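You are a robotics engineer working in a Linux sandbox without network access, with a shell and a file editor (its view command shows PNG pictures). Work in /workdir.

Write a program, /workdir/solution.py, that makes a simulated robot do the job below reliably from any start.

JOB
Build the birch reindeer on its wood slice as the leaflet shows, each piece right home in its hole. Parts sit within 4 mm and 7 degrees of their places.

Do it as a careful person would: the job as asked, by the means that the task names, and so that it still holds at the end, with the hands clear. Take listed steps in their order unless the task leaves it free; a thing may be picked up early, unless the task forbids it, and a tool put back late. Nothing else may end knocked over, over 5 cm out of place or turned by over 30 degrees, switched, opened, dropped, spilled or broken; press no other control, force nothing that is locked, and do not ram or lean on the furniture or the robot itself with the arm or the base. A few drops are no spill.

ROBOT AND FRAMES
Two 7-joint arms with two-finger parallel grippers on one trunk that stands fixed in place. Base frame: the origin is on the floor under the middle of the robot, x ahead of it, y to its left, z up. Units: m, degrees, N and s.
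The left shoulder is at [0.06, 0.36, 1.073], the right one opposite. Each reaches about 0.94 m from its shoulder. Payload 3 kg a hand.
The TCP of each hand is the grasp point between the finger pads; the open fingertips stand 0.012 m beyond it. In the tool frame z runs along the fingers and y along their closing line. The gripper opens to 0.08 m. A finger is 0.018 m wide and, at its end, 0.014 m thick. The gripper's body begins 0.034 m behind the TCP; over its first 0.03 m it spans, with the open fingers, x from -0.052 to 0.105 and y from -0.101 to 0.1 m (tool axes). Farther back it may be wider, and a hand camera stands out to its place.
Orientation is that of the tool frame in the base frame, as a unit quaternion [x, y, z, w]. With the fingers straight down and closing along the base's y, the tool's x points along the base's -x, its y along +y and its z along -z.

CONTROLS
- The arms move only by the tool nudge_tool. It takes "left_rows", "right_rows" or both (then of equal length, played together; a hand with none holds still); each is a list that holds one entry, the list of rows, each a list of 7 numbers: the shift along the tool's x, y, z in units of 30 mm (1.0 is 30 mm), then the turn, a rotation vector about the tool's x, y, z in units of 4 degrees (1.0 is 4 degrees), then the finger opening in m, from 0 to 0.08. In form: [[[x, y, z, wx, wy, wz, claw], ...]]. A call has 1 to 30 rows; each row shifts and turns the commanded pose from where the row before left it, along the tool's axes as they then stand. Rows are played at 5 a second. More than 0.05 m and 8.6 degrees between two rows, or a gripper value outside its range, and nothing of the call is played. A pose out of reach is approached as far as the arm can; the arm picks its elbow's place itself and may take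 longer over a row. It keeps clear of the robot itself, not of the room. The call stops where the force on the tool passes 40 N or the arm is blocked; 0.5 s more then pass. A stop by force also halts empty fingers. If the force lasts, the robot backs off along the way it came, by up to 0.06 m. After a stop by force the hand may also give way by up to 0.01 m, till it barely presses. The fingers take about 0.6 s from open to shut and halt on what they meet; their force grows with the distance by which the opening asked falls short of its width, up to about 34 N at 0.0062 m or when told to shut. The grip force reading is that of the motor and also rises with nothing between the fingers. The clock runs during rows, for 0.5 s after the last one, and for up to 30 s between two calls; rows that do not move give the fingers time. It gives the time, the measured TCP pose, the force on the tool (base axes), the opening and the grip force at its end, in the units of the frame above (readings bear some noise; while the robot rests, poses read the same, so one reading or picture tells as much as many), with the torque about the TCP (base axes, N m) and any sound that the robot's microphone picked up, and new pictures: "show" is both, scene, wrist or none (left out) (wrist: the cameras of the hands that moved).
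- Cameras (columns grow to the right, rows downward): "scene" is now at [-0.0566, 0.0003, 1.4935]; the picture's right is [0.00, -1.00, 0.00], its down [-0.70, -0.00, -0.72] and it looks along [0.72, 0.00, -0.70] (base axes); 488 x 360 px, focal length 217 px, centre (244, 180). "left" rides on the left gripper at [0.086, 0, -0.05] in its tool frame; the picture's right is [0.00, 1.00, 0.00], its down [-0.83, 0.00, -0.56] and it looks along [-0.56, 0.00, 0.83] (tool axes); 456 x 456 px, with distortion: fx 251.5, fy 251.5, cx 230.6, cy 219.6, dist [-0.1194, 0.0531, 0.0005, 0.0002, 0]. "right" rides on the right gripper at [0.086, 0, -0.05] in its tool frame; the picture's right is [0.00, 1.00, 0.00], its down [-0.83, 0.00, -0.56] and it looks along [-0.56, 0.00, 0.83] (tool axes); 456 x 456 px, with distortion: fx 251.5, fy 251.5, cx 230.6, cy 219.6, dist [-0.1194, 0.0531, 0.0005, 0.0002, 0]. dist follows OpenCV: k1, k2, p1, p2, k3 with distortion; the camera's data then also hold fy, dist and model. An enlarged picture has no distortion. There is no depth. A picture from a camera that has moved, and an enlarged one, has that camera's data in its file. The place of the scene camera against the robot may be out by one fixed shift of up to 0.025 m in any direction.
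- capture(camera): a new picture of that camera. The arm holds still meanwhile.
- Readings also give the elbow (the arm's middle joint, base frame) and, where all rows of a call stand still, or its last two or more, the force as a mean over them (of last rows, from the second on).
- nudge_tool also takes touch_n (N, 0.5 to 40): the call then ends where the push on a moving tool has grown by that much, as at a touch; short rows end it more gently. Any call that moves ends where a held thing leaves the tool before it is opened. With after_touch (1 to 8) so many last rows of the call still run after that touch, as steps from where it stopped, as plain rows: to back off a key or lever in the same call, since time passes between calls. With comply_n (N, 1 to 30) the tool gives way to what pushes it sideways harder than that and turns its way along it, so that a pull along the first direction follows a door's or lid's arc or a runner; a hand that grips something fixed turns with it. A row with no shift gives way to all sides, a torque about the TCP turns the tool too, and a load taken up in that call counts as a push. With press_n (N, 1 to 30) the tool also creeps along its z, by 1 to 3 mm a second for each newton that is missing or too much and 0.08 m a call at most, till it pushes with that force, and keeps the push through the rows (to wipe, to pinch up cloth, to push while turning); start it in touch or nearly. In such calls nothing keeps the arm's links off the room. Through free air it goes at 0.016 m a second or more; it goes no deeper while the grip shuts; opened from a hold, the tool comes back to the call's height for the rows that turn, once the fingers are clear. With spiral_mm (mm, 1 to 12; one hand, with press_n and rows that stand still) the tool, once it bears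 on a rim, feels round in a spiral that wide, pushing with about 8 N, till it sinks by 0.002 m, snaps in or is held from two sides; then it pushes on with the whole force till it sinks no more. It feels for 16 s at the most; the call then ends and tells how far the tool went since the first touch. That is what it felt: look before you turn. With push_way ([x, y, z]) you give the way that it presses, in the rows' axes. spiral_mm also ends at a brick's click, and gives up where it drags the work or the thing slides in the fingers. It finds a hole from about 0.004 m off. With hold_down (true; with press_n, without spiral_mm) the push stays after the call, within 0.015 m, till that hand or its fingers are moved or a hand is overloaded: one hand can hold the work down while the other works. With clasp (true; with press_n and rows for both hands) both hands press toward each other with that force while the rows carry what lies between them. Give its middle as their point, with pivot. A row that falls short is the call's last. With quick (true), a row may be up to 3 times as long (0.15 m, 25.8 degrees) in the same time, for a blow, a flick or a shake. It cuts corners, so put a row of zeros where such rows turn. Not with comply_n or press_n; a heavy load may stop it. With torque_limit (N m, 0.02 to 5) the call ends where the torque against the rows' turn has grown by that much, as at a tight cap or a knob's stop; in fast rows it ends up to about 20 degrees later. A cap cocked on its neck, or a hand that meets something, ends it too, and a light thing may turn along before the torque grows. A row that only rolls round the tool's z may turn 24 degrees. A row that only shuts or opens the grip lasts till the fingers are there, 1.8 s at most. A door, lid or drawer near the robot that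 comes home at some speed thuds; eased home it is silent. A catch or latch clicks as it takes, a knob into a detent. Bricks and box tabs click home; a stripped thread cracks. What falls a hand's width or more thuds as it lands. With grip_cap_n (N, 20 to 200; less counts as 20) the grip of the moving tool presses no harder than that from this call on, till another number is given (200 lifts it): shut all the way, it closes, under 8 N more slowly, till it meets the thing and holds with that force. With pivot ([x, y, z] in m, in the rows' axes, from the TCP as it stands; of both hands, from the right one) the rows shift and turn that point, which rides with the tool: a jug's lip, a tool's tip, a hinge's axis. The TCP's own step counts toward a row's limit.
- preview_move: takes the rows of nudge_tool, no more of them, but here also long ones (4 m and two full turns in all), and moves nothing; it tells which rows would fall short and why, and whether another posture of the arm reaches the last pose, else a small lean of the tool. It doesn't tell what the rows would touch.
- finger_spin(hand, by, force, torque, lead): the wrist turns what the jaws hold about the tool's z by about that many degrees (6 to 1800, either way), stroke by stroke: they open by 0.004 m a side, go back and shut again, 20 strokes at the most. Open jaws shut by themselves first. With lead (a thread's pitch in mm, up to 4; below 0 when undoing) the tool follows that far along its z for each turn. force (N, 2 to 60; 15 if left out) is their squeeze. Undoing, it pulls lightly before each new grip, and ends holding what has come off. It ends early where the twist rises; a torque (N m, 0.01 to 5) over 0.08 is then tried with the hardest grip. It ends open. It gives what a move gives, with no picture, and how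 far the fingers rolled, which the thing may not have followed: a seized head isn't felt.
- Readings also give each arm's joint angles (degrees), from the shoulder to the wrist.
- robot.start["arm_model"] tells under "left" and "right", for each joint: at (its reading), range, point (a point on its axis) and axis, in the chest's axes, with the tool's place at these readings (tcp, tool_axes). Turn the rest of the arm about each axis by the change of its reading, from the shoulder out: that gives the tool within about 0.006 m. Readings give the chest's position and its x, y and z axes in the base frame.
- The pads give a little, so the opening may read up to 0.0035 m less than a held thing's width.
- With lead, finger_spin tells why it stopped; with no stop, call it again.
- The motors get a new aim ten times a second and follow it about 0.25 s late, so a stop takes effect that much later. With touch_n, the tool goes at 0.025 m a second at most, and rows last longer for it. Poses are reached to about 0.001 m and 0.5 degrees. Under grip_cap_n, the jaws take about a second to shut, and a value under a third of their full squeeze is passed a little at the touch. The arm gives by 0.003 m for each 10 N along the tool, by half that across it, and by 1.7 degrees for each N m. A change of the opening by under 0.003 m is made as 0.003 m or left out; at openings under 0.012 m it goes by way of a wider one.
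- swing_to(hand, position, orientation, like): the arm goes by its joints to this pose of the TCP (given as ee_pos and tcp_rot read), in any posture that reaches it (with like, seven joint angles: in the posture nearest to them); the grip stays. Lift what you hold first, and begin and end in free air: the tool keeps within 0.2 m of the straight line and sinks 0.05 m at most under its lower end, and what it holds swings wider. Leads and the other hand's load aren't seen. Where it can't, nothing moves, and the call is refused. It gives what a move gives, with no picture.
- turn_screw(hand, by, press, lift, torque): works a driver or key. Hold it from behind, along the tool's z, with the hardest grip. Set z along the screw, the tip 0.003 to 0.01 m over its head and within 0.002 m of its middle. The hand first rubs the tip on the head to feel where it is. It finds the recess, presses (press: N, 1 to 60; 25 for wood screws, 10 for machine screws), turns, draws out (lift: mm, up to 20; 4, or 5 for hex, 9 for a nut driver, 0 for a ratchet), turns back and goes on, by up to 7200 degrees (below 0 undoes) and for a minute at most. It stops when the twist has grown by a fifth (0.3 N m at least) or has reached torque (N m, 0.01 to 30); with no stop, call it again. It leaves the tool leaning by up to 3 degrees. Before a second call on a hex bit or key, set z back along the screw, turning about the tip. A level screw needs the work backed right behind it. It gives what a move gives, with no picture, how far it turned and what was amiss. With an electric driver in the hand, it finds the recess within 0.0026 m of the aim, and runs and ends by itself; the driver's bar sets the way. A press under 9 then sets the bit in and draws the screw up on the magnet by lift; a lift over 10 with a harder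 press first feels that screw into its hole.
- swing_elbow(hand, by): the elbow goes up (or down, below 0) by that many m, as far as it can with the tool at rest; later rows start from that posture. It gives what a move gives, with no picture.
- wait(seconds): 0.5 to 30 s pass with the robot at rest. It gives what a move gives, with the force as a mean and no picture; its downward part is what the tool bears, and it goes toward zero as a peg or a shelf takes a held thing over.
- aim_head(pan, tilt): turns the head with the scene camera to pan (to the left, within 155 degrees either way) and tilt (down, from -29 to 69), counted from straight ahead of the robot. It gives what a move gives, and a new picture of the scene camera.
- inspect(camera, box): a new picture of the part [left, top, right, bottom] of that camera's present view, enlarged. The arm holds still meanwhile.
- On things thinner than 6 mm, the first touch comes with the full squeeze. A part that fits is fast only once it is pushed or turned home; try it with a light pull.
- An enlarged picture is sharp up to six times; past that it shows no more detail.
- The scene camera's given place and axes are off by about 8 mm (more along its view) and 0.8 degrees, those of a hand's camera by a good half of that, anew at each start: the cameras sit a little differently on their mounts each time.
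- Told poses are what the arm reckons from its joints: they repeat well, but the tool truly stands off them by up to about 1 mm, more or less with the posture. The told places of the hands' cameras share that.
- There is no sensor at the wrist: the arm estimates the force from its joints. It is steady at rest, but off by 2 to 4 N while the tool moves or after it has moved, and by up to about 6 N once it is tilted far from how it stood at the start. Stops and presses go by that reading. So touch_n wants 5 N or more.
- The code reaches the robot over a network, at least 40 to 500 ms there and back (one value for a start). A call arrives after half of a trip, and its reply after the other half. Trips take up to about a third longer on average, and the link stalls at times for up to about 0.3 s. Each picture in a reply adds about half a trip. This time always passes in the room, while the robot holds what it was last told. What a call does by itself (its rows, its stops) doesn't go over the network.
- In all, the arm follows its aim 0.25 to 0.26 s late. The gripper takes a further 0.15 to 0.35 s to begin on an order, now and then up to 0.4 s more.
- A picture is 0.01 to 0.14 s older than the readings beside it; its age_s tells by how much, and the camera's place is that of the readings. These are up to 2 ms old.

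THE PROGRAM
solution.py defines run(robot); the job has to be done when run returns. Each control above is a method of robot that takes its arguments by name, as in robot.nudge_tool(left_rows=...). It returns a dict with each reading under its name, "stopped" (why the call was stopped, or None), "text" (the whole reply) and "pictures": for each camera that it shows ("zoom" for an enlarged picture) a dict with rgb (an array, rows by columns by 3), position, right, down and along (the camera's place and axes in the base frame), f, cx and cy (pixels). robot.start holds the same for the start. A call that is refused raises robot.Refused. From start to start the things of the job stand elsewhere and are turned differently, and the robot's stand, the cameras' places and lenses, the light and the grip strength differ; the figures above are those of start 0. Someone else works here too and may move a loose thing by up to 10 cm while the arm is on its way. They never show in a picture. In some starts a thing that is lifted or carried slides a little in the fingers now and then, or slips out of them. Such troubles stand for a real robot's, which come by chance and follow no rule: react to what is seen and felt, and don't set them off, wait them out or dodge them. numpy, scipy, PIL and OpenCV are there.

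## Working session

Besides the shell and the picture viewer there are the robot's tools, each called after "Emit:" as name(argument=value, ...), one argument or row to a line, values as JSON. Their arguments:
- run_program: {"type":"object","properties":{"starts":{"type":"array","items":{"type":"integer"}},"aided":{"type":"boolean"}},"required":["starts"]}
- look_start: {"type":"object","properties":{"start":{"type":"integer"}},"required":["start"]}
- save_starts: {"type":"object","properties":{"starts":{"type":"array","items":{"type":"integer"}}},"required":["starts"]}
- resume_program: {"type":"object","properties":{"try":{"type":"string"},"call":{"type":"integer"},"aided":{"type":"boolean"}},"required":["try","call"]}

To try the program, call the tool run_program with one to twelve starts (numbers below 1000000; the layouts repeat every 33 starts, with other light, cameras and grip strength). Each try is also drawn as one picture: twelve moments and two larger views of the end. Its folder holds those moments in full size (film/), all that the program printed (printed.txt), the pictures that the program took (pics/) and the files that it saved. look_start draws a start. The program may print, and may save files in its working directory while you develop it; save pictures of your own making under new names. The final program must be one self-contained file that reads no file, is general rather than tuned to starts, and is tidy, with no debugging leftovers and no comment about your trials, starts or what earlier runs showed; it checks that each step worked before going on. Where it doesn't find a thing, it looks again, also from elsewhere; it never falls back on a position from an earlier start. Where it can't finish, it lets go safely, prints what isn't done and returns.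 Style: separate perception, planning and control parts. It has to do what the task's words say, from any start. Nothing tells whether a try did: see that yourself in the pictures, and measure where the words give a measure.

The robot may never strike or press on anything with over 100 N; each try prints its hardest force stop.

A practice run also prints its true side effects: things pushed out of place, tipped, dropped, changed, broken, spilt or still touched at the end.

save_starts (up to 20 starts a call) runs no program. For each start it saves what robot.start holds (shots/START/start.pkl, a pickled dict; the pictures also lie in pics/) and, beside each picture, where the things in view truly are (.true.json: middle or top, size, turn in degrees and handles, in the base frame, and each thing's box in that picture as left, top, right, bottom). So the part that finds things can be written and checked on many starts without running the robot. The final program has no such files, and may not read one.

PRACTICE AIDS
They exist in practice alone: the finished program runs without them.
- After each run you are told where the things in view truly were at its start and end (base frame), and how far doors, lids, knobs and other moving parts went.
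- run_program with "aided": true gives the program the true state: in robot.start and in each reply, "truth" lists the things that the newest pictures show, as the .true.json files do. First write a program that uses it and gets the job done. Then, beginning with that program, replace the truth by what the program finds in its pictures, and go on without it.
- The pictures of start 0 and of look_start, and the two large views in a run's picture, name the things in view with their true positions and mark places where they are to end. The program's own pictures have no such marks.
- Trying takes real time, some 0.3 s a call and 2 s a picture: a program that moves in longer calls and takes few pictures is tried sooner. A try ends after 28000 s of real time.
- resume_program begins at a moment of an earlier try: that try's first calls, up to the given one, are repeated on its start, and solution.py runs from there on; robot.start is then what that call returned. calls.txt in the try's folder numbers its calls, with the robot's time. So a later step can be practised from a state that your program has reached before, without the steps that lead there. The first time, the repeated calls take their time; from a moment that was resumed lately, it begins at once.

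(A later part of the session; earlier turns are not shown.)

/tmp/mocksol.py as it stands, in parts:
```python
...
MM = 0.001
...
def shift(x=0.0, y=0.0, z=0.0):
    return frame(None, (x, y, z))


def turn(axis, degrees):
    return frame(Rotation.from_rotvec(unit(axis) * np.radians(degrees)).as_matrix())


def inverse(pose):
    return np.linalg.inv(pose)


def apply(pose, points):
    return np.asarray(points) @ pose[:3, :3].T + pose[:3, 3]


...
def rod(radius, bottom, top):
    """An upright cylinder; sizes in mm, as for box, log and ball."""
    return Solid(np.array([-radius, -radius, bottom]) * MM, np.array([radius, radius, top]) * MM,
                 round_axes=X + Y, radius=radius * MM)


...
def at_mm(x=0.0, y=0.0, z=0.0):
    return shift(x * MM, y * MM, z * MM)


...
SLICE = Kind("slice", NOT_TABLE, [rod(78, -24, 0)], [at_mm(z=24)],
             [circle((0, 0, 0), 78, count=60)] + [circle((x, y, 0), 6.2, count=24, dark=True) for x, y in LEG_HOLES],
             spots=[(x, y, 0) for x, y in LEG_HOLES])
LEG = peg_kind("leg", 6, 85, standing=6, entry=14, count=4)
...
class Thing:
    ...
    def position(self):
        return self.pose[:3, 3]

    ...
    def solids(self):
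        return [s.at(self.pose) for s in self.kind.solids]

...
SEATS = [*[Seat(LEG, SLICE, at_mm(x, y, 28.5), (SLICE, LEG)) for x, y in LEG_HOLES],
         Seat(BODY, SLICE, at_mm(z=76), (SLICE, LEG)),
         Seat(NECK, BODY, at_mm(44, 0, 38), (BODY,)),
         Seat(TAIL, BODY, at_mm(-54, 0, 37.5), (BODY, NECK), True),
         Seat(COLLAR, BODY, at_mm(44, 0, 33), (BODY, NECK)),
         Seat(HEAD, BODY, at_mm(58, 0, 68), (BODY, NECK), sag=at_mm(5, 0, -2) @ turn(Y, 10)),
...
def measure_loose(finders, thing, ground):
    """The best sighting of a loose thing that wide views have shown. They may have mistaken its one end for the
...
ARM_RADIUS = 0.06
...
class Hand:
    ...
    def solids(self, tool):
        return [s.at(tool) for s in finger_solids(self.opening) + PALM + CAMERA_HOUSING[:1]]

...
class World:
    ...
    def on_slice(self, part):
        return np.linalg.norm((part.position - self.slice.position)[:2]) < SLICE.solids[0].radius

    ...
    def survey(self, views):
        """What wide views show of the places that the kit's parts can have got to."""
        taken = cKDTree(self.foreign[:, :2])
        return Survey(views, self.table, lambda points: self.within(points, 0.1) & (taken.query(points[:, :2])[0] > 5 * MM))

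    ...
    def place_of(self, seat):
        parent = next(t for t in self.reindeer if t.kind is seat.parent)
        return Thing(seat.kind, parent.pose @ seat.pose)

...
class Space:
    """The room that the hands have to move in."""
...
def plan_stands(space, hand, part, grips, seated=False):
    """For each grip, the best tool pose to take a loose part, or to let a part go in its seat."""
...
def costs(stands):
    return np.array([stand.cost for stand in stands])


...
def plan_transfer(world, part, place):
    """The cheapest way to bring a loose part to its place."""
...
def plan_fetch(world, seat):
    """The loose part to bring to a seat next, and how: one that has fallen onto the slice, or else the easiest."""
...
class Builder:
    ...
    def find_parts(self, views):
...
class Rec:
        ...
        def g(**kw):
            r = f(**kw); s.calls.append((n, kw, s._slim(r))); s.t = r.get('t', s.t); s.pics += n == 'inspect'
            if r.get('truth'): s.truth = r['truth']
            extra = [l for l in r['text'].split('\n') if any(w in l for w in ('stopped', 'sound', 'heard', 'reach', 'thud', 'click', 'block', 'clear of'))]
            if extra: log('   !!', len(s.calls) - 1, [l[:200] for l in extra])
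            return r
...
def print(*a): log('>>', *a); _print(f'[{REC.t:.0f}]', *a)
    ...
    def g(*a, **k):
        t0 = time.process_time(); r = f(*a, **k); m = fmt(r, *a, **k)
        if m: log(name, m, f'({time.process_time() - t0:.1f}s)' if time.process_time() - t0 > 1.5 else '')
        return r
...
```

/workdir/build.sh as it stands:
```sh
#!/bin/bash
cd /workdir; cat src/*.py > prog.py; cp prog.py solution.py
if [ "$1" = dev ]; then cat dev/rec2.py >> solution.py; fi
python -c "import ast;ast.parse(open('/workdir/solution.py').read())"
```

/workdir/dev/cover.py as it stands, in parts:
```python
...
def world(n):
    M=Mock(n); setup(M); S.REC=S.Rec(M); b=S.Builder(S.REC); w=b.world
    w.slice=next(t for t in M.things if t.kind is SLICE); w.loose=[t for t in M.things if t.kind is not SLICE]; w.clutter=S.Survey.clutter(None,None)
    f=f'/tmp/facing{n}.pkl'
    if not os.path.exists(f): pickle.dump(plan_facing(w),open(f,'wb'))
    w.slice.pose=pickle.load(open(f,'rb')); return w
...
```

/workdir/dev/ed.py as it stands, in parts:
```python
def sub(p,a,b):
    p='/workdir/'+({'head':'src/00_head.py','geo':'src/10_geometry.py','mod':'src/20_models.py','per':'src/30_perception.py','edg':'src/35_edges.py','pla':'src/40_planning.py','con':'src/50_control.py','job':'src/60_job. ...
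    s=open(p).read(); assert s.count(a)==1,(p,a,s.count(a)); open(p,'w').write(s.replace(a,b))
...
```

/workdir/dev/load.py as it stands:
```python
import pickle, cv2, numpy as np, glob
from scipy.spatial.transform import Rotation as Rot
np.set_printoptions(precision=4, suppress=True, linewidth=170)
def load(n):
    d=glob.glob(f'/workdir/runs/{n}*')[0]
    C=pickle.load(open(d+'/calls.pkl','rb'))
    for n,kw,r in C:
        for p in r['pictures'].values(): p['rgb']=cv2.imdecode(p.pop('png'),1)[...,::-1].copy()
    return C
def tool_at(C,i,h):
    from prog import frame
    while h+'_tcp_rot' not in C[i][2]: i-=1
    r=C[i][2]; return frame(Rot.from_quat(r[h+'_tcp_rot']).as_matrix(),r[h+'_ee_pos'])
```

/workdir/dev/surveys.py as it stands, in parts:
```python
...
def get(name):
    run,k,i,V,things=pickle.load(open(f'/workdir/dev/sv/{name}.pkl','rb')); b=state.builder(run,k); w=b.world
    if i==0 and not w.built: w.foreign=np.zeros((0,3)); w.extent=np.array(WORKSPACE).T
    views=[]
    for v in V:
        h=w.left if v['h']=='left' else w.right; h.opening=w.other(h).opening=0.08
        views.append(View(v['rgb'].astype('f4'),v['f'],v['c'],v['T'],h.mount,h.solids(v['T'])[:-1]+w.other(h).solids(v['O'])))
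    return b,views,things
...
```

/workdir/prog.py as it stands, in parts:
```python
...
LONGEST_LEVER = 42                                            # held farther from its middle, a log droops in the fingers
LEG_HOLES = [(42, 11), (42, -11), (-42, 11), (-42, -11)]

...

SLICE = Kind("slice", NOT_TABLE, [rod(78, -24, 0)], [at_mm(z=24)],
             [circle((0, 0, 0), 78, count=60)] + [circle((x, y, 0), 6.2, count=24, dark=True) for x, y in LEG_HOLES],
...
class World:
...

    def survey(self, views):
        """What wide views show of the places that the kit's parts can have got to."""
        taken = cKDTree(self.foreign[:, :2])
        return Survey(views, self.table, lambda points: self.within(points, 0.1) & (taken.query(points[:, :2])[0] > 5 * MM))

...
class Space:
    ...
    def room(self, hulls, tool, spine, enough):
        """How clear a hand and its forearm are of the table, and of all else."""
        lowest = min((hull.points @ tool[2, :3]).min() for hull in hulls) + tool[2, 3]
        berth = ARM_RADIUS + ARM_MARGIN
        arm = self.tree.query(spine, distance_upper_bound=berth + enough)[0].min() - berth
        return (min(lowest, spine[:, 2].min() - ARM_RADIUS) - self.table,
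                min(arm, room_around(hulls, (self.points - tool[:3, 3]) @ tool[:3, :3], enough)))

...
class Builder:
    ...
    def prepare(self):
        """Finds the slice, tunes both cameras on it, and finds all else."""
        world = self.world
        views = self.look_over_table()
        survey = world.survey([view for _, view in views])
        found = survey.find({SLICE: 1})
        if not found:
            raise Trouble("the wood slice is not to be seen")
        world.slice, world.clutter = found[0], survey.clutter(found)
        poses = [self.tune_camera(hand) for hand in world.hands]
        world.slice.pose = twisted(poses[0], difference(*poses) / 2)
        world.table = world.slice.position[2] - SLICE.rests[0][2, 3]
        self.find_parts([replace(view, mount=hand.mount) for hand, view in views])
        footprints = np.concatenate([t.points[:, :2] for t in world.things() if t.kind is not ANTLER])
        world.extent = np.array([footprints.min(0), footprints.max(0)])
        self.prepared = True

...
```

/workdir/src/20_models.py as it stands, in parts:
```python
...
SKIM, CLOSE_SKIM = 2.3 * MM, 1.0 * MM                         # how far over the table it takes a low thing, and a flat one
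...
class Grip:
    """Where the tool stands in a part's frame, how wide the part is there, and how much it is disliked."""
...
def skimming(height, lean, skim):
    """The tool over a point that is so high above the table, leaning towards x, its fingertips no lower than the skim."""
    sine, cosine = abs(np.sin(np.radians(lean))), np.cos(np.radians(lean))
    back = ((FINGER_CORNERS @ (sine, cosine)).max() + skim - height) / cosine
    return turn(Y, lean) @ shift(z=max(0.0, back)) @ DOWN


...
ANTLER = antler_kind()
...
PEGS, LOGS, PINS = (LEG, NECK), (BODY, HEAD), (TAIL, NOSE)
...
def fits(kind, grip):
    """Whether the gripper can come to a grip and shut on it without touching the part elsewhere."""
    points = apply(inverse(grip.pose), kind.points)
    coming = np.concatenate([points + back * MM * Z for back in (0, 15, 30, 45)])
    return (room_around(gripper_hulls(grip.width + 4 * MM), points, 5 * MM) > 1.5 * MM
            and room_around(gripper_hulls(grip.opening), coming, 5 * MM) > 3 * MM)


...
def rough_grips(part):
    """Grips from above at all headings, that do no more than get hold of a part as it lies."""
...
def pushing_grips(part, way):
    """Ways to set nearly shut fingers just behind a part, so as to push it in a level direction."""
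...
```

```bash
cd /workdir && export OMP_NUM_THREADS=1 && cat > /tmp/ed1.py <<'EOF'
import sys; sys.path.insert(0,'/workdir/dev')
from ed import *
between('mod','def rough_grips(part):','def pushing_grips(part, way):','''def rough_grips(part):
    """Grips from above at all headings, that do no more than get hold of a part as it lies."""
    kind, points, grips = part.kind, part.points, []
    middle = part.tip - 3 * MM * Z if part.on_its_ball else part.position if kind.spins else points.mean(0)
    height, skim = middle[2] - points[:, 2].min(), CLOSE_SKIM if kind is ANTLER else SKIM
    places = (0, 12, -12, 24, -24) if kind in PEGS and abs(part.pose[2, 2]) < 0.3 else (0,)
    for along, towards, lean in itertools.product(places, range(0, 360, 15), (-48, -35, -18, 0, 18, 35, 48)):
        tool = shift(*middle + along * MM * part.pose[:3, 2]) @ turn(Z, towards) @ skimming(height, lean, skim)
        x, y, z = apply(inverse(tool), points).T
        between = y[(np.abs(x) < 13 * MM) & (z < 13 * MM)]
        width = round(np.ptp(between), 3)
        pose = inverse(part.pose) @ tool @ shift(y=between.min() + width / 2)
        if width < (35 if along else 70) * MM:
            grips.append(Grip(pose, width, width / (25 * MM) + abs(lean) / 40, rough=True))
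    return [grip for grip in grips if fits(kind, grip)]


''')
EOF
cat dev/ed.py; python /tmp/ed1.py; sed -n '/^def rough_grips/,/^def passing_costs/p' src/20_models.py | head -24; cat /tmp/mock.txt
```

```text
def sub(p,a,b):
    p='/workdir/'+({'head':'src/00_head.py','geo':'src/10_geometry.py','mod':'src/20_models.py','per':'src/30_perception.py','edg':'src/35_edges.py','pla':'src/40_planning.py','con':'src/50_control.py','job':'src/60_job.py','rec':'dev/rec2.py'}.get(p,p))
    s=open(p).read(); assert s.count(a)==1,(p,a,s.count(a)); open(p,'w').write(s.replace(a,b))
def between(p,a,z,b):
    """replace from the start of a up to (not including) z"""
    p='/workdir/'+({'head':'src/00_head.py','geo':'src/10_geometry.py','mod':'src/20_models.py','per':'src/30_perception.py','edg':'src/35_edges.py','pla':'src/40_planning.py','con':'src/50_control.py','job':'src/60_job.py','rec':'dev/rec2.py'}.get(p,p))
    s=open(p).read(); assert s.count(a)==1,(p,a,s.count(a)); i=s.index(a); j=s.index(z,i+len(a)) if z else len(s); open(p,'w').write(s[:i]+b+s[j:])
def rough_grips(part):
    """Grips from above at all headings, that do no more than get hold of a part as it lies."""
    kind, points, grips = part.kind, part.points, []
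    middle = part.tip - 3 * MM * Z if part.on_its_ball else part.position if kind.spins else points.mean(0)
    height, skim = middle[2] - points[:, 2].min(), CLOSE_SKIM if kind is ANTLER else SKIM
    places = (0, 12, -12, 24, -24) if kind in PEGS and abs(part.pose[2, 2]) < 0.3 else (0,)
    for along, towards, lean in itertools.product(places, range(0, 360, 15), (-48, -35, -18, 0, 18, 35, 48)):
        tool = shift(*middle + along * MM * part.pose[:3, 2]) @ turn(Z, towards) @ skimming(height, lean, skim)
        x, y, z = apply(inverse(tool), points).T
        between = y[(np.abs(x) < 13 * MM) & (z < 13 * MM)]
        width = round(np.ptp(between), 3)
        pose = inverse(part.pose) @ tool @ shift(y=between.min() + width / 2)
        if width < (35 if along else 70) * MM:
            grips.append(Grip(pose, width, width / (25 * MM) + abs(lean) / 40, rough=True))
    return [grip for grip in grips if fits(kind, grip)]


def pushing_grips(part, way):
    """Ways to set nearly shut fingers just behind a part, so as to push it in a level direction."""
    rear, grips = part.position + ((part.points - part.position) @ way).min() * way, []
    for aside, back, spin in itertools.product((0, 20, -20, 35, -35), (0, 25), range(0, 360, 90)):
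        tool = (shift(*rear) @ turn(Z, heading(way)) @ at_mm(-(26 if spin % 180 else 10.5), 0, 12) @ shift(-PUSH_GAP)
                @ turn(X, aside) @ turn(Y, -back) @ turn(Z, spin) @ DOWN)
        grips.append(Grip(inverse(part.pose) @ tool, 0.0, rough=True))
```

```bash
cd /workdir && export OMP_NUM_THREADS=1 && ./build.sh dev && cat > /tmp/leg2.py <<'EOF'
import sys,time; sys.path.insert(0,'/workdir/dev')
from surveys import *
b,views,things=get('035_start149_4'); w=b.world; b.find_parts(views)
part=[t for t in w.loose if t.kind is LEG and w.on_slice(t)][0]
t0=time.time(); gs=rough_grips(part); print(len(gs),time.time()-t0)
sp=Space(w,[part])
for h in w.hands:
    st=plan_stands(sp,h,part,gs); c=costs(st); 
    for k in np.argsort(c+[g.cost for g in gs])[:5]:
        if np.isfinite(c[k]): print(h.name,round(c[k],2),round(gs[k].cost,2),gs[k].width,(gs[k].pose[:3,3]*1e3).round(),st[k].tool[:3,2].round(2))
print(time.time()-t0)
t0=time.time(); p,t=plan_fetch(w,SEATS[3]); print(t.cost,t.hand and t.hand.name,t.stopover is not None,time.time()-t0)
EOF
timeout 560 python /tmp/leg2.py; cat /tmp/mock.txt
```

```text
364 0.4452791213989258
left 2.76 0.76 0.019 [  9.   0. -24.] [ 0.  0. -1.]
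left 2.76 0.76 0.019 [ 9. -0. 24.] [ 0. -0. -1.]
left 2.57 1.12 0.028 [  9.   0. -24.] [ 0.  0. -1.]
left 2.57 1.12 0.028 [ 9. -0. 24.] [ 0. -0. -1.]
13.268678665161133
19.45700544815117 left True 32.2483925819397
21:952s 19:946s 
```

```bash
cd /workdir && export OMP_NUM_THREADS=1 && cat /tmp/stock.py; grep -n -E "^-- S|Setback|is in" runs/036_start149/log.txt | head -30; python dev/state.py 036_start149 8 /tmp/stock.py
```

```text
_work = Builder.work
def work(b):
    b.take_stock(1); _work(b)
Builder.work = work
18:1087.2 >> Setback: something keeps the left hand from its goal.
36:1204.7 >> Setback: something keeps the left hand from its goal.
54:1319.6 >> Setback: something keeps the left hand from its goal.
74:1430.3 >> Setback: no way was found to bring the leg to its place.
94:1569.9 >> Setback: no way was found to bring the leg to its place.
112:1707.5 >> Setback: something keeps the left hand from its goal.
132:1825.6 >> Setback: no way was found to bring the leg to its place.
150:1965.6 >> Setback: something keeps the left hand from its goal.
169:2090.7 >> Setback: something keeps the left hand from its goal.
189:2202.0 >> Setback: no way was found to bring the leg to its place.
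209:2343.4 >> Setback: no way was found to bring the leg to its place.
228:2480.6 >> Setback: something keeps the left hand from its goal.
resume at call 242 take_stock
```

```bash
cd /workdir && sed -n 1,56p runs/036_start149/log.txt | cut -c1-230
```

```text
   0.0 -- S0 call 0 take_stock
1023.0 find slice[769  52 764]153 
1023.0 plan_review [array([-0.18, -0.19,  0.17]), array([-0.2 ,  0.11,  0.22])] 
1031.5 measure #0 slice GUIDE x1 sup 0.73 n373 d [ 0.8  0.8 -1. ] [-0.2  0.4  0.4] 
1037.3 measure #1 slice GUIDE x1 sup 0.73 n405 d [ 0.6 -1.6  0.1] [0.4 0.1 0.1] 
1037.3 measure #2 leg SEATED x2 sup 0.07 n178 d [-0.3  1.6  0.1] [ 1.1 -0.3 -0. ] 
1037.3 measure #3 leg SEATED x2 sup 0.84 n214 d [ 0. -0.  0.] [-0.1 -0.1  0. ] 
1037.3 check leg proud 0.1 twist 0.0 
1037.3 measure #4 leg SEATED x2 sup 0.75 n185 d [-0.  0.  0.] [ 0.1 -0.1  0. ] 
1037.3 check leg proud 0.2 twist 0.0 
1037.3 measure #5 leg SEATED x2 sup 0.85 n208 d [ 0.1 -0.  -0.2] [0.1 0.4 0. ] 
1037.3 check leg proud 0.4 twist 0.0 
1037.3 find head[615  49 754]118 collar[560 261 747]0 antler block[ 721 -165  760]8 nose[ 813 -169  766]0 tail[ 686 -316  769]0 body[ 588 -227  757]98 leg block[659 256 760]92 neck[769 312 770]0 antler[ 730 -236  760]9 antler[ 725
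1037.3 -- S1 call 49 add leg
1037.3 plan_fetch leg left 15.8 tilt 24 grip [-10.21   0.    -3.72] S (13.1s)
1078.4 measure #6 leg FALLEN x2 sup 0.76 n259 d [ 1.   0.6 -1.3] [-0.6 -0.9 -0.8] 
1085.0 home_in miss [-0.06  1.61  3.66] 0.82 
1087.2 >> Setback: something keeps the left hand from its goal.
1087.2 -- S2 call 66 take_stock
1142.8 find slice[768  52 764]154 
1142.8 plan_review [array([-0.18, -0.19,  0.17]), array([-0.12,  0.11,  0.28])] 
1151.2 measure #7 slice GUIDE x1 sup 0.77 n372 d [-0.   0.1 -0.1] [-0.1  0.  -0.1] 
1157.5 measure #8 slice GUIDE x1 sup 0.72 n413 d [ 0.4 -1.6  0.3] [ 0.7 -0.1  0.1] 
1157.5 measure #9 leg SEATED x2 sup 0.07 n178 d [ 1.   1.1 -0.2] [-0.   0.1  0. ] 
1157.5 measure #10 leg SEATED x2 sup 0.81 n215 d [ 0.  0. -0.] [ 0.2 -0.1  0. ] 
1157.5 check leg proud 0.1 twist 0.0 
1157.5 measure #11 leg SEATED x2 sup 0.77 n185 d [ 0.  -0.   0.1] [-0.1 -0.1  0. ] 
1157.5 check leg proud 0.3 twist 0.0 
1157.5 measure #12 leg SEATED x2 sup 0.81 n215 d [ 0. -0. -0.] [-0.1 -0.   0. ] 
1157.5 check leg proud 0.4 twist 0.0 
1157.5 find head[616  48 754]118 collar[560 262 747]0 antler block[ 721 -164  760]7 nose[ 813 -169  766]0 body[ 587 -227  757]99 neck[769 313 770]0 tail[ 686 -317  769]0 leg block[659 255 760]91 antler[ 730 -236  760]8 antler[ 724
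1157.5 -- S3 call 111 add leg
1157.5 plan_fetch leg left 17.5 tilt 23 grip [-10.21   0.    -3.72] S (13.0s)
1196.0 measure #13 leg FALLEN x2 sup 0.76 n259 d [ 0.2  1.6 -2. ] [-1.  -1.5 -0. ] 
1202.4 home_in miss [0.06 1.83 3.88] 0.37 
1204.7 >> Setback: something keeps the left hand from its goal.
1204.7 -- S4 call 128 take_stock
1266.5 find slice[769  52 764]153 
1266.5 plan_review [array([-0.26, -0.05,  0.17]), array([-0.06,  0.25,  0.17])] 
1274.9 measure #14 slice GUIDE x1 sup 0.79 n400 d [ 0.8 -1.   0.4] [ 0.3 -0.  -0.4] 
1282.1 measure #15 slice GUIDE x1 sup 0.75 n349 d [-2.9 -1.   0.6] [ 0.2 -0.2  0.1] 
1282.1 measure #16 leg SEATED x2 sup 0.34 n200 d [1.3 0.7 2.3] [ 0.4  0.4 -0. ] 
1282.1 measure #17 leg SEATED x2 sup 0.78 n179 d [-0.   0.1  0.2] [-0.2  0.3  0. ] 
1282.1 check leg proud 0.2 twist 0.0 
1282.1 measure #18 leg SEATED x2 sup 0.84 n208 d [ 0. -0. -0.] [ 0.1 -0.   0. ] 
1282.1 check leg proud 0.3 twist 0.0 
1282.1 measure #19 leg SEATED x2 sup 0.85 n208 d [ 0.1 -0.  -0.1] [-0.  -0.1  0. ] 
1282.1 check leg proud 0.3 twist 0.0 
1282.1 find head[615  49 754]119 collar[560 261 747]0 nose[ 813 -169  766]0 antler block[ 721 -164  760]8 tail[ 686 -317  769]0 leg block[659 256 760]93 body[ 588 -226  757]99 neck[769 313 770]0 antler[ 731 -237  760]10 antler[ 72
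1282.1 -- S5 call 176 add leg
1282.1 plan_fetch leg left 19.7 tilt 25 grip [-10.21   0.    -3.72] S (12.7s)
1311.0 measure #20 leg FALLEN x2 sup 0.72 n259 d [-1.6  2.5 -2.5] [ 0.   0.1 -0.2] 
1317.3 home_in miss [0.37 0.88 3.34] 0.62 
1319.6 >> Setback: something keeps the left hand from its goal.
1319.6 -- S6 call 189 take_stock
1377.1 find slice[769  52 764]152 
```

```bash
cd /workdir && cat src/50_control.py; cat dev/state.py
```

```text
# ======================================================================================
# Control
# ======================================================================================

class Rig:
    """Moves the hands and takes their pictures, and keeps what is known of them up to date."""

    def __init__(self, robot):
        self.robot, start = robot, robot.start
        chest = frame(np.array(start["chest axes"]).T, start["chest position"])
        self.hands = []
        for name in ("left", "right"):
            picture = start["pictures"][name]
            lens = picture["f"], np.array([picture["cx"], picture["cy"]]), len(picture["rgb"])
            self.hands.append(Hand(name, Arm(start["arm_model"][name], chest), lens, CAMERA_MOUNT))
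        self.note(start)
        self.aim = {hand: hand.tool for hand in self.hands}         # the commanded poses
        self.claw = {hand: FULLY_OPEN for hand in self.hands}       # the commanded openings

    def note(self, reply):
        for hand in self.hands:
            hand.tool = frame(Rotation.from_quat(reply[f"{hand.name}_tcp_rot"]).as_matrix(), reply[f"{hand.name}_ee_pos"])
            hand.joints = np.radians(reply[f"{hand.name}_joint angles"])
            hand.opening = max(0.0, reply[f"{hand.name}_width"])

    def order(self, hand, goal, control, /, **arguments):
        """Has one of the robot's controls take a hand to a goal. Any stop is a Trouble, and so is a lost load."""
        try:
            reply = control(**arguments)
        except self.robot.Refused as reason:
            raise Refusal(f"a move of the {hand.name} hand was refused: {reason}") from None
        self.note(reply)
        short = "out of reach" in reply["text"]
        self.aim[hand] = hand.tool if short or reply["stopped"] else goal
        if hand.load and hand.opening < 2 * MM:
            name, hand.load = hand.load.kind.name, None
            raise Trouble(f"the {name} is no longer in the {hand.name} hand")
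        if reply["stopped"]:
            raise Trouble(f"the {hand.name} hand was stopped: {reply['stopped']}")
        if short:
            raise NoRoute(f"the {hand.name} hand fell short of its goal")

    def play(self, hand, poses, rest=0, **options):
        """Leads a hand through poses and lets it rest for so many rows."""
        poses = list(poses) + list(poses[-1:]) * rest
        for first in range(0, len(poses), 30):
            path = [self.aim[hand]] + poses[first:first + 30]
            steps = [difference(a, b) for a, b in zip(path, path[1:])]
            rows = [[*(step[:3] / 0.03).tolist(), *(np.degrees(step[3:]) / 4).tolist(), float(self.claw[hand])]
                    for step in steps]
            self.order(hand, path[-1], self.robot.nudge_tool, **{f"{hand.name}_rows": [rows]}, **options)

    def follow(self, hand, route):
        """Goes along a route. It crosses by the joints, so that the forearm is where the plan has left room for it."""
        self.play(hand, route.up)
        for pose, joints in route.across:
            self.order(hand, pose, self.robot.swing_to, hand=hand.name, position=pose[:3, 3].tolist(),
                       orientation=Rotation.from_matrix(pose[:3, :3]).as_quat().tolist(), like=np.degrees(joints).tolist())
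            planned, actual = hand.arm.spines(np.array([joints, hand.joints]))
            if np.linalg.norm(planned - actual, axis=1).max() > 40 * MM:
                raise NoRoute(f"the {hand.name} arm does not take the planned posture")
        self.play(hand, route.down or [self.aim[hand]], rest=3)

    def glide(self, hand, goal, stride, rest=0, **options):
        self.play(hand, line(self.aim[hand], goal, stride, 4.0), rest, **options)

    def push(self, hand, offset, stride, rest=0):
        self.glide(hand, moved(self.aim[hand], offset), stride, rest)

    def home_in(self, hand, goal, point, way, halts, **options):
        """Comes to a goal along a way, with halts at these distances before it. At each it takes out what
        friction in the joints leaves of an error, as judged at a point that rides with the tool. Gives the miss."""
        bias, lever = np.zeros(3), apply(inverse(goal), point)
        for halt in (*halts, 0.0):
            target = moved(goal, -halt * way)
            self.glide(hand, moved(target, bias), 5 * MM, **options)
            miss = apply(target, lever) - apply(hand.tool, lever)
            bias = np.clip(bias + 0.75 * miss, -3 * MM, 3 * MM)
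        return np.linalg.norm(miss)

    def set_fingers(self, hand, opening):
        if abs(self.claw[hand] - opening) > 0.1 * MM or opening > hand.opening + 2 * MM:
            self.claw[hand] = opening
            self.play(hand, [self.aim[hand]])

    def picture(self, hand, box):
        zoom = self.robot.inspect(camera=hand.name, box=[int(side) for side in box])["pictures"]["zoom"]
        solids = hand.solids(hand.tool)[:-1] + [s for h in self.hands if h is not hand for s in h.solids(h.tool)]
        return View(zoom["rgb"].astype(np.float32), zoom["f"], np.array([zoom["cx"], zoom["cy"]]) - 0.5,
                    hand.tool, hand.mount, solids)

    def wide_picture(self, hand):
        """All that a hand's camera sees beyond the fingers."""
        _, (middle, _), width = hand.lens
        side = 3 * width // 4
        return self.picture(hand, [middle - side // 2, 0, middle - side // 2 + side, side])

    def close_up(self, hand, points, margin):
        """An enlarged picture of these points and a margin around them."""
        focal, _, width = hand.lens
        pixels, depth = hand.outlook(hand.tool).project(points)
        low, high = np.clip([pixels.min(0), pixels.max(0)], 0, width)
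        side = int(np.clip((high - low).max() + 2 * margin * focal / np.median(depth), width / 6 + 1, width))
        corner = np.clip((low + high - side) / 2, 0, width - side).astype(int)
        return self.picture(hand, [*corner, *(corner + side)])
"""state.py run S: builds solution.py so that it resumes from that snapshot; builder(run,S) restores it offline."""
import sys,glob,pickle,base64,zlib,os; sys.path.insert(0,'.'); sys.path.insert(0,'dev')
import numpy as np
def state(run,k):
    d=glob.glob(f'runs/{run}*')[0]; st=pickle.load(open(d+'/calls.pkl','rb'))[0][2]
    for o in sorted(glob.glob('runs/*_'+d.split('_')[-1]+'/states.pkl')):
        if 'left' not in st['pictures'] or 'right' not in st['pictures']: st=pickle.load(open(o.replace('states','calls'),'rb'))[0][2]
    st={**st,'pictures':{c:dict(f=p['f'],cx=p['cx'],cy=p['cy'],rgb=range(456)) for c,p in st['pictures'].items()}} if st['pictures'] else st
    return st,pickle.load(open(d+'/states.pkl','rb'))[k]
def builder(run,k):
    import solution as S
    st,s=state(run,k)
    class R: start=st; Refused=Exception
    S.RESUME=None; S.REC=S.Rec.__new__(S.Rec); S.REC.t=0; S.REC.calls=[]; b=S.Builder(R); S.restore(b,s); return b
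if __name__=='__main__':
    st,s=state(sys.argv[1],int(sys.argv[2])); os.system('./build.sh dev')
    open('solution.py','a').write(f"import base64,zlib\nRESUME = pickle.loads(zlib.decompress(base64.b64decode({base64.b64encode(zlib.compress(pickle.dumps((st,s))))!r})))\n"+''.join(open(f).read() for f in sys.argv[3:]))
    print('resume at call',s['call'],s['why'])
```

```bash
cd /workdir && grep -n "home_in" -A8 dev/rec2.py | head -30; python - <<'EOF'
import pickle,numpy as np
np.set_printoptions(precision=1,suppress=True,linewidth=200)
c=pickle.load(open('runs/036_start149/calls.pkl','rb'))
for i in range(58,68):
    n,a,r=c[i][:3]
    print(i,n,np.array(r['left_ee_pos'])*1e3,np.array(r['left_ft_force']),r['stopped'],r['left_width'],np.array(r['left_joint angles']),r['text'][:160].replace('\n','|'))
EOF
```

```text
58:_wrap(Rig, 'home_in', _s)
59-def _g(r, rig, hand, goal, stride, *a, **k):
60-    if stride < 1.4 * MM: return f'at {((apply(hand.tool @ inverse(GOAL[0]), GOAL[1]) - GOAL[1]) * 1e3).round(1)} lag {((hand.tool - rig.aim[hand])[:3, 3] * 1e3).round(1)} F {REC.calls[-1][2][hand.name + "_ft_force"]} w {hand.opening * 1e3:.1f}'
61-_wrap(Rig, 'glide', _g)
62-_wrap(Builder, 'take', lambda r, b, hand, *a: f'width {hand.opening * 1e3:.1f}')
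63-_wrap(Builder, 'check', lambda r, b, seat, v: f'{seat.kind.name} ' + ('GONE' if r is None else f'proud {r[0] * 1e3:.1f} twist {r[1]:.1f}'))
64-_wrap(Builder, 'slide_in', lambda r, *a: str(r))
65-_wrap(Builder, 'has_entered', lambda r, b, hand, seat, *a: f'{r} {(hand.held.tip - b.world.place_of(seat).mouth) @ b.world.place_of(seat).pose[:3, :3] * 1e3}')
66-WORLDS = []
58 nudge_tool [808.8 142.7 869.6] [-0.8  0.7 -1. ] None 0.0239 [ 10.5  49.4   4.1  78.   24.9  41.7 -33.7] t: 1075.9|left_ee_pos: [0.8088, 0.1427, 0.8696]|left_tcp_rot: [0.247, 0.947, -0.166, 0.121]|left_ft_force: [-0.8, 0.7, -1.0]|left_wrist_torque: [-0.37, 0.12, 0.
59 swing_to [780.6  98.8 870. ] [ 0.5 -1.   0.1] None 0.0239 [ 13.9  46.3   4.8  83.9  25.1  37.5 -30.9] t: 1076.9|left_ee_pos: [0.7806, 0.0988, 0.87]|left_tcp_rot: [0.247, 0.947, -0.166, 0.121]|left_ft_force: [0.5, -1.0, 0.1]|left_wrist_torque: [0.09, 0.23, 0.16]|
60 nudge_tool [780.2  98.  836.7] [-0.9 -0.1 -0.8] None 0.0239 [ 13.5  49.8   5.6  83.   25.5  35.2 -32.2] t: 1078.4|left_ee_pos: [0.7802, 0.098, 0.8367]|left_tcp_rot: [0.248, 0.947, -0.167, 0.12]|left_ft_force: [-0.9, -0.1, -0.8]|left_mean force: [-0.49, -0.21, -1.1Traceback (most recent call last):
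  File "<stdin>", line 6, in <module>
KeyError: 'left_ee_pos'
```

```bash
cd /workdir && sed -n 52,58p dev/rec2.py; python - <<'EOF'
import pickle,numpy as np
np.set_printoptions(precision=1,suppress=True,linewidth=200)
c=pickle.load(open('runs/036_start149/calls.pkl','rb'))
for i in range(60,69):
    n,a,r=c[i][:3]
    if 'left_ee_pos' in r: print(i,n,np.array(r['left_ee_pos'])*1e3,np.array(r['left_ft_force']),np.array(r['left_wrist_torque']),r['stopped'],r['left_width'],r['text'].split('\n')[-1][:160])
    else: print(i,n)
EOF
ls runs/036_start149 runs/036_start149/film | head -40
```

```text
_wrap(Builder, 'side_views', lambda r, b, h, *a: f'eye-tip {[((v.eye - h.held.tip) * 1e3).round() for v in r]}')
_wrap(G, 'plan_peek', lambda r, w, h, seat, gate: f'{(r - gate)[:3, 3] * 1e3} tilt {angle_between(r[:3, 2], -Z):.0f}')
_wrap(G, 'plan_review', lambda r, w, h: f'{[((t @ CAMERA_MOUNT)[:3, 3] - w.slice.position).round(2) for t in r]}')
_wrap(Survey, 'find', lambda r, s, *a: ' '.join(f'{t.kind.name}{(t.position * 1e3).round().astype(int)}{heading(t.pose[:3, 0]):.0f}' + ('' if t.pose[2, 2] > 0.99 else '!') for t in r))
GOAL = [None, None]
def _s(r, rig, hand, goal, point, *a, **k): GOAL[:] = goal, point; return f'miss {(apply(hand.tool @ inverse(goal), point) - point) * 1e3} {gap(goal, hand.tool)[1]:.2f}'
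_wrap(Rig, 'home_in', _s)
60 nudge_tool [780.2  98.  836.7] [-0.9 -0.1 -0.8] [-0.1 -0.   0.1] None 0.0239 head pan, tilt: [-2.1, 45.2]
61 inspect
62 nudge_tool [781.1  98.9 835.5] [-1.3  0.6 -0.5] [-0.3 -0.2  0. ] None 0.0239 head pan, tilt: [-2.1, 45.2]
63 nudge_tool [788.8  79.4 788.2] [-1.4  0.4  1.2] [0.  0.  0.2] None 0.0239 head pan, tilt: [-2.1, 45.2]
64 nudge_tool [789.9  77.6 784.5] [-0.6  0.7  1.1] [0.2 0.  0.2] None 0.0243 head pan, tilt: [-2.1, 45.2]
65 nudge_tool [790.   77.6 784.2] [-4.7  3.6  7.7] [0.4 0.  0.3] None 0.0239 head pan, tilt: [-2.1, 45.2]
66 nudge_tool [780.3 100.2 835.1] [-0.8  0.3 -1.5] [-0.2 -0.1 -0. ] None 0.0239 head pan, tilt: [-2.1, 45.2]
67 nudge_tool [780.3  99.9 835.8] [-0.8  0.7 -0.6] [-0.2 -0.1 -0. ] None 0.0802 head pan, tilt: [-2.1, 45.2]
68 nudge_tool [ 779.4  100.4 1061.9] [-0.8  0.  -1.3] [-0.   0.   0.2] None 0.0802 head pan, tilt: [-2.1, 45.2]
runs/036_start149:
calls.pkl
calls.txt
film
film.png
log.txt
meas.pkl
pics
printed.txt
solution.py
states.pkl

runs/036_start149/film:
00_0s.png
01_49s.png
02_127s.png
03_230s.png
04_358s.png
05_557s.png
06_847s.png
07_1062s.png
08_1311s.png
09_1613s.png
10_2235s.png
11_2490s.png
```

```bash
cd /workdir && export OMP_NUM_THREADS=1 && grep -n "on_slice\|ground_under\|space.table\|self.table" src/*.py dev/*.py | grep -v "^dev/e[0-9]" | cut -c1-170
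```

```text
src/30_perception.py:102:        self.views, self.table, self.worth_a_look = views, table, worth_a_look
src/30_perception.py:132:        return np.stack(np.meshgrid(np.arange(x0, x1, spacing), np.arange(y0, y1, spacing), self.table + height,
src/30_perception.py:220:                  if apply(pose, kind.points)[:, 2].min() < self.table + 30 * MM]
src/40_planning.py:165:    def on_slice(self, part):
src/40_planning.py:168:    def ground_under(self, part):
src/40_planning.py:169:        return self.slice.position[2] if self.on_slice(part) else self.table
src/40_planning.py:174:        return Survey(views, self.table, lambda points: self.within(points, 0.1) & (taken.query(points[:, :2])[0] > 5 * MM))
src/40_planning.py:178:        top = box((0, -2000, -50), (2000, 2000, 0)).at(shift(z=self.table))
src/40_planning.py:218:        self.table, self.shunned = world.table, world.shunned
src/40_planning.py:227:        return (min(lowest, spine[:, 2].min() - ARM_RADIUS) - self.table,
src/40_planning.py:454:    plans = [(part, plan_transfer(world, part, world.place_of(seat))) for part in list(filter(world.on_slice, parts)) or parts]
src/60_job.py:179:            if (pose := part.kind.at_rest(part.pose, world.ground_under(part))) is not None:
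src/60_job.py:298:        seen = measure_loose(finders, part, world.ground_under(part))
```

```bash
cd /workdir && export OMP_NUM_THREADS=1 && cat > /tmp/ed1.py <<'EOF'
import sys; sys.path.insert(0,'/workdir/dev')
from ed import *
between('pla','    def on_slice(self, part):','    def survey(self, views):','''    def over_slice(self, point):
        return bool(self.slice) and np.linalg.norm((point - self.slice.position)[:2]) < SLICE.solids[0].radius

    def ground_under(self, point):
        return self.table + SLICE_HEIGHT * self.over_slice(point)

''')
sub('pla','self.table, self.shunned = world.table, world.shunned','self.ground_under, self.shunned = world.ground_under, world.shunned')
sub('pla','''        """How clear a hand and its forearm are of the table, and of all else."""''','''        """How clear a hand and its forearm are of the ground, and of all else."""''')
sub('pla','spine[:, 2].min() - ARM_RADIUS) - self.table,','spine[:, 2].min() - ARM_RADIUS) - self.ground_under(tool[:3, 3]),')
sub('pla','''    plans = [(part, plan_transfer(world, part, world.place_of(seat))) for part in list(filter(world.on_slice, parts)) or parts]''','''    parts = [part for part in parts if world.over_slice(part.position)] or parts
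    plans = [(part, plan_transfer(world, part, world.place_of(seat))) for part in parts]''')
sub('job','world.ground_under(part))) is','world.ground_under(part.position))) is')
sub('job','measure_loose(finders, part, world.ground_under(part))','measure_loose(finders, part, world.ground_under(part.position))')
sub('job','world.slice.position[2] - SLICE.rests[0][2, 3]','world.slice.position[2] - SLICE_HEIGHT')
sub('mod','LEG_HOLES = [','SLICE_HEIGHT = 24 * MM\nLEG_HOLES = [')
sub('mod','[rod(78, -24, 0)], [at_mm(z=24)],','[rod(78, -SLICE_HEIGHT / MM, 0)], [shift(z=SLICE_HEIGHT)],')
EOF
python /tmp/ed1.py && ./build.sh dev && sed -i 's/w.on_slice(t)/w.over_slice(t.position)/' /tmp/leg2.py && timeout 500 python /tmp/leg2.py; grep -n "on_slice" dev/*.py; grep -n "^-- S\| -- S" runs/036_start149/log.txt | head -5;  python dev/state.py 036_start149 1
```

```text
364 0.33603906631469727
left 2.95 0.76 0.019 [ 9. -0. 24.] [ 0. -0. -1.]
left 2.95 0.76 0.019 [  9.   0. -24.] [ 0.  0. -1.]
left 2.83 1.12 0.028 [  9.   0. -24.] [ 0.  0. -1.]
left 2.83 1.12 0.028 [ 9. -0. 24.] [ 0. -0. -1.]
9.16570496559143
19.645609857233826 left True 27.486162424087524
1:   0.0 -- S0 call 0 take_stock
14:1037.3 -- S1 call 49 add leg
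19:1087.2 -- S2 call 66 take_stock
32:1157.5 -- S3 call 111 add leg
37:1204.7 -- S4 call 128 take_stock
resume at call 49 add leg
```

Emit:
resume_program(
  try="036_start149",
  call=49,
)

```text
start 149: the program ran to its end; ended at 162 s after 227 calls; force stops 0; side effects: none; picture: runs/037_start149/film.png
truly, at the start (base frame, m): small birch slice middle [0.769, 0.052, 0.752], turned 159.0 degrees; thin birch leg middle [0.627, 0.31, 0.788], turned -88.0 degrees; thin birch leg middle [0.687, 0.313, 0.788], turned -88.0 degrees; thin birch leg middle [0.629, 0.255, 0.788], turned -88.0 degrees; thin birch leg middle [0.689, 0.258, 0.788], turned -88.0 degrees; reindeer body middle [0.589, -0.225, 0.761], turned -83.0 degrees; thick birch neck middle [0.77, 0.314, 0.77], turned 99.0 degrees; red collar ring middle [0.561, 0.26, 0.747], turned 174.0 degrees; reindeer head middle [0.616, 0.048, 0.757], turned -62.0 degrees; brown antler middle [0.749, -0.233, 0.781], turned 8.0 degrees; brown antler middle [0.742, -0.189, 0.781], turned 8.0 degrees; red nose middle [0.814, -0.169, 0.758], turned -60.0 degrees; white pompom tail middle [0.685, -0.315, 0.76], turned -104.0 degrees; antler block middle [0.721, -0.164, 0.75], turned 8.0 degrees; boxwood pick middle [0.618, 0.41, 0.773], turned -90.0 degrees; leg block middle [0.659, 0.256, 0.75], turned -88.0 degrees
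truly, at the end (base frame, m): small birch slice middle [0.769, 0.052, 0.752], turned 159.0 degrees; thin birch leg middle [0.627, 0.31, 0.788], turned -88.0 degrees; thin birch leg middle [0.687, 0.313, 0.788], turned -88.0 degrees; thin birch leg middle [0.629, 0.255, 0.788], turned -88.0 degrees; thin birch leg middle [0.689, 0.258, 0.788], turned -88.0 degrees; reindeer body middle [0.589, -0.225, 0.761], turned -83.0 degrees; thick birch neck middle [0.77, 0.314, 0.77], turned 99.0 degrees; red collar ring middle [0.561, 0.26, 0.747], turned 174.0 degrees; reindeer head middle [0.616, 0.048, 0.757], turned -62.0 degrees; brown antler middle [0.749, -0.233, 0.781], turned 8.0 degrees; brown antler middle [0.742, -0.189, 0.781], turned 8.0 degrees; red nose middle [0.814, -0.169, 0.758], turned -60.0 degrees; white pompom tail middle [0.685, -0.315, 0.76], turned -104.0 degrees; antler block middle [0.721, -0.164, 0.75], turned 8.0 degrees; leg block middle [0.659, 0.256, 0.75], turned -88.0 degrees; reindeer leaflet middle [0.989, -0.02, 0.873], turned -90.0 degrees
[106] Setback: a move of the left hand was refused: row 1 steps farther than a row can; nothing moved.
[112] Setback: a move of the left hand was refused: row 1 steps farther than a row can; nothing moved.
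[112] Setback: a move of the left hand was refused: row 1 steps farther than a row can; nothing moved.
[112] Setback: a move of the left hand was refused: row 1 steps farther than a row can; nothing moved.
[112] Setback: a move of the left hand was refused: row 1 steps farther than a row can; nothing moved.
[112] Setback: a move of the left hand was refused: row 1 steps farther than a row can; nothing moved.
[112] Setback: a move of the left hand was refused: row 1 steps farther than a row can; nothing moved.
[112] Setback: a move of the left hand was refused: row 1 steps farther than a row can; nothing moved.
[112] Setback: a move of the left hand was refused: row 1 steps farther than a row can; nothing moved.
[112] Setback: a move of the left hand was refused: row 1 steps farther than a row can; nothing moved.
[112] Setback: a move of the left hand was refused: row 1 steps farther than a row can; nothing moved.
[112] Setback: a move of the left hand was refused: row 1 steps farther than a row can; nothing moved.
[112] Not done: clearing the left hand, as a move of the left hand was refused: row 1 steps farther than a row can; nothing moved.
[112] Not done: leg, body, neck, tail, collar, head, antler, antler, nose
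real 64s cpu 27s calls 6 pics 0
```

```bash
cd /workdir && sed -n '553,558p;602,606p' runs/036_start149/calls.txt | cut -c1-120; wc -l runs/036_start149/calls.txt
```

```text
553 954.9 s swing_to
554 956.4 s nudge_tool
555 956.6 s inspect
556 958.3 s nudge_tool
557 960.9 s swing_to
558 962.7 s swing_to
602 1035.9 s swing_to
603 1037.3 s nudge_tool
604 1037.5 s inspect
605 1062.1 s swing_to
606 1064.1 s swing_to
1268 runs/036_start149/calls.txt
```

Emit:
resume_program(
  try="036_start149",
  call=604,
)

```text
start 149: the program ran to its end; ended at 2365 s after 647 calls; force stops 1, the hardest at 43 N; side effects: none; picture: runs/038_start149/film.png
truly, at the start (base frame, m): small birch slice middle [0.769, 0.052, 0.752], turned 159.0 degrees; thin birch leg middle [0.627, 0.31, 0.788], turned -88.0 degrees; thin birch leg middle [0.687, 0.313, 0.788], turned -88.0 degrees; thin birch leg middle [0.629, 0.255, 0.788], turned -88.0 degrees; thin birch leg middle [0.689, 0.258, 0.788], turned -88.0 degrees; reindeer body middle [0.589, -0.225, 0.761], turned -83.0 degrees; thick birch neck middle [0.77, 0.314, 0.77], turned 99.0 degrees; red collar ring middle [0.561, 0.26, 0.747], turned 174.0 degrees; reindeer head middle [0.616, 0.048, 0.757], turned -62.0 degrees; brown antler middle [0.749, -0.233, 0.781], turned 8.0 degrees; brown antler middle [0.742, -0.189, 0.781], turned 8.0 degrees; red nose middle [0.814, -0.169, 0.758], turned -60.0 degrees; white pompom tail middle [0.685, -0.315, 0.76], turned -104.0 degrees; antler block middle [0.721, -0.164, 0.75], turned 8.0 degrees; boxwood pick middle [0.618, 0.41, 0.773], turned -90.0 degrees; leg block middle [0.659, 0.256, 0.75], turned -88.0 degrees
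truly, at the end (base frame, m): small birch slice middle [0.769, 0.052, 0.752], turned 159.0 degrees; thin birch leg middle [0.805, 0.027, 0.792], turned 25.0 degrees; thin birch leg middle [0.726, 0.056, 0.792], turned -112.0 degrees; thin birch leg middle [0.733, 0.077, 0.792], turned -107.0 degrees; thin birch leg middle [0.761, 0.069, 0.807], turned -95.0 degrees; reindeer body middle [0.589, -0.225, 0.761], turned -83.0 degrees; thick birch neck middle [0.77, 0.314, 0.77], turned 99.0 degrees; red collar ring middle [0.561, 0.26, 0.747], turned 174.0 degrees; reindeer head middle [0.617, 0.05, 0.757], turned -62.0 degrees; brown antler middle [0.749, -0.233, 0.781], turned 8.0 degrees; brown antler middle [0.742, -0.189, 0.781], turned 8.0 degrees; red nose middle [0.814, -0.169, 0.758], turned -60.0 degrees; white pompom tail middle [0.685, -0.315, 0.76], turned -104.0 degrees; boxwood pick middle [0.618, 0.41, 0.773], turned -90.0 degrees; brass candle cup middle [0.597, 0.485, 0.756], turned -90.0 degrees; brass candle cup middle [0.597, 0.555, 0.756], turned -90.0 degrees
[1140] Setback: the left hand was stopped: stopped in row 11 (left hand): the force on the tool passed its limit at 43 N (the readings are from after the stop); the commanded pose is now the measured one.
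[1178] Setback: the leg cannot be put in as it is held.
[1222] Setback: the leg cannot be put in as it is held.
[1378] Setback: the leg is no longer in the right hand.
[1506] Setback: the leg is not where it was.
[1625] Setback: the leg is not where it was.
[1754] Setback: the leg is not where it was.
[1853] Setback: the leg is not where it was.
[1985] Setback: the leg is not where it was.
[2101] Setback: the leg is not where it was.
[2230] Setback: the leg is not where it was.
[2355] Setback: the leg is not where it was.
[2365] Not done: leg, body, neck, tail, collar, head, antler, antler, nose
real 896s cpu 284s calls 648 pics 144
```

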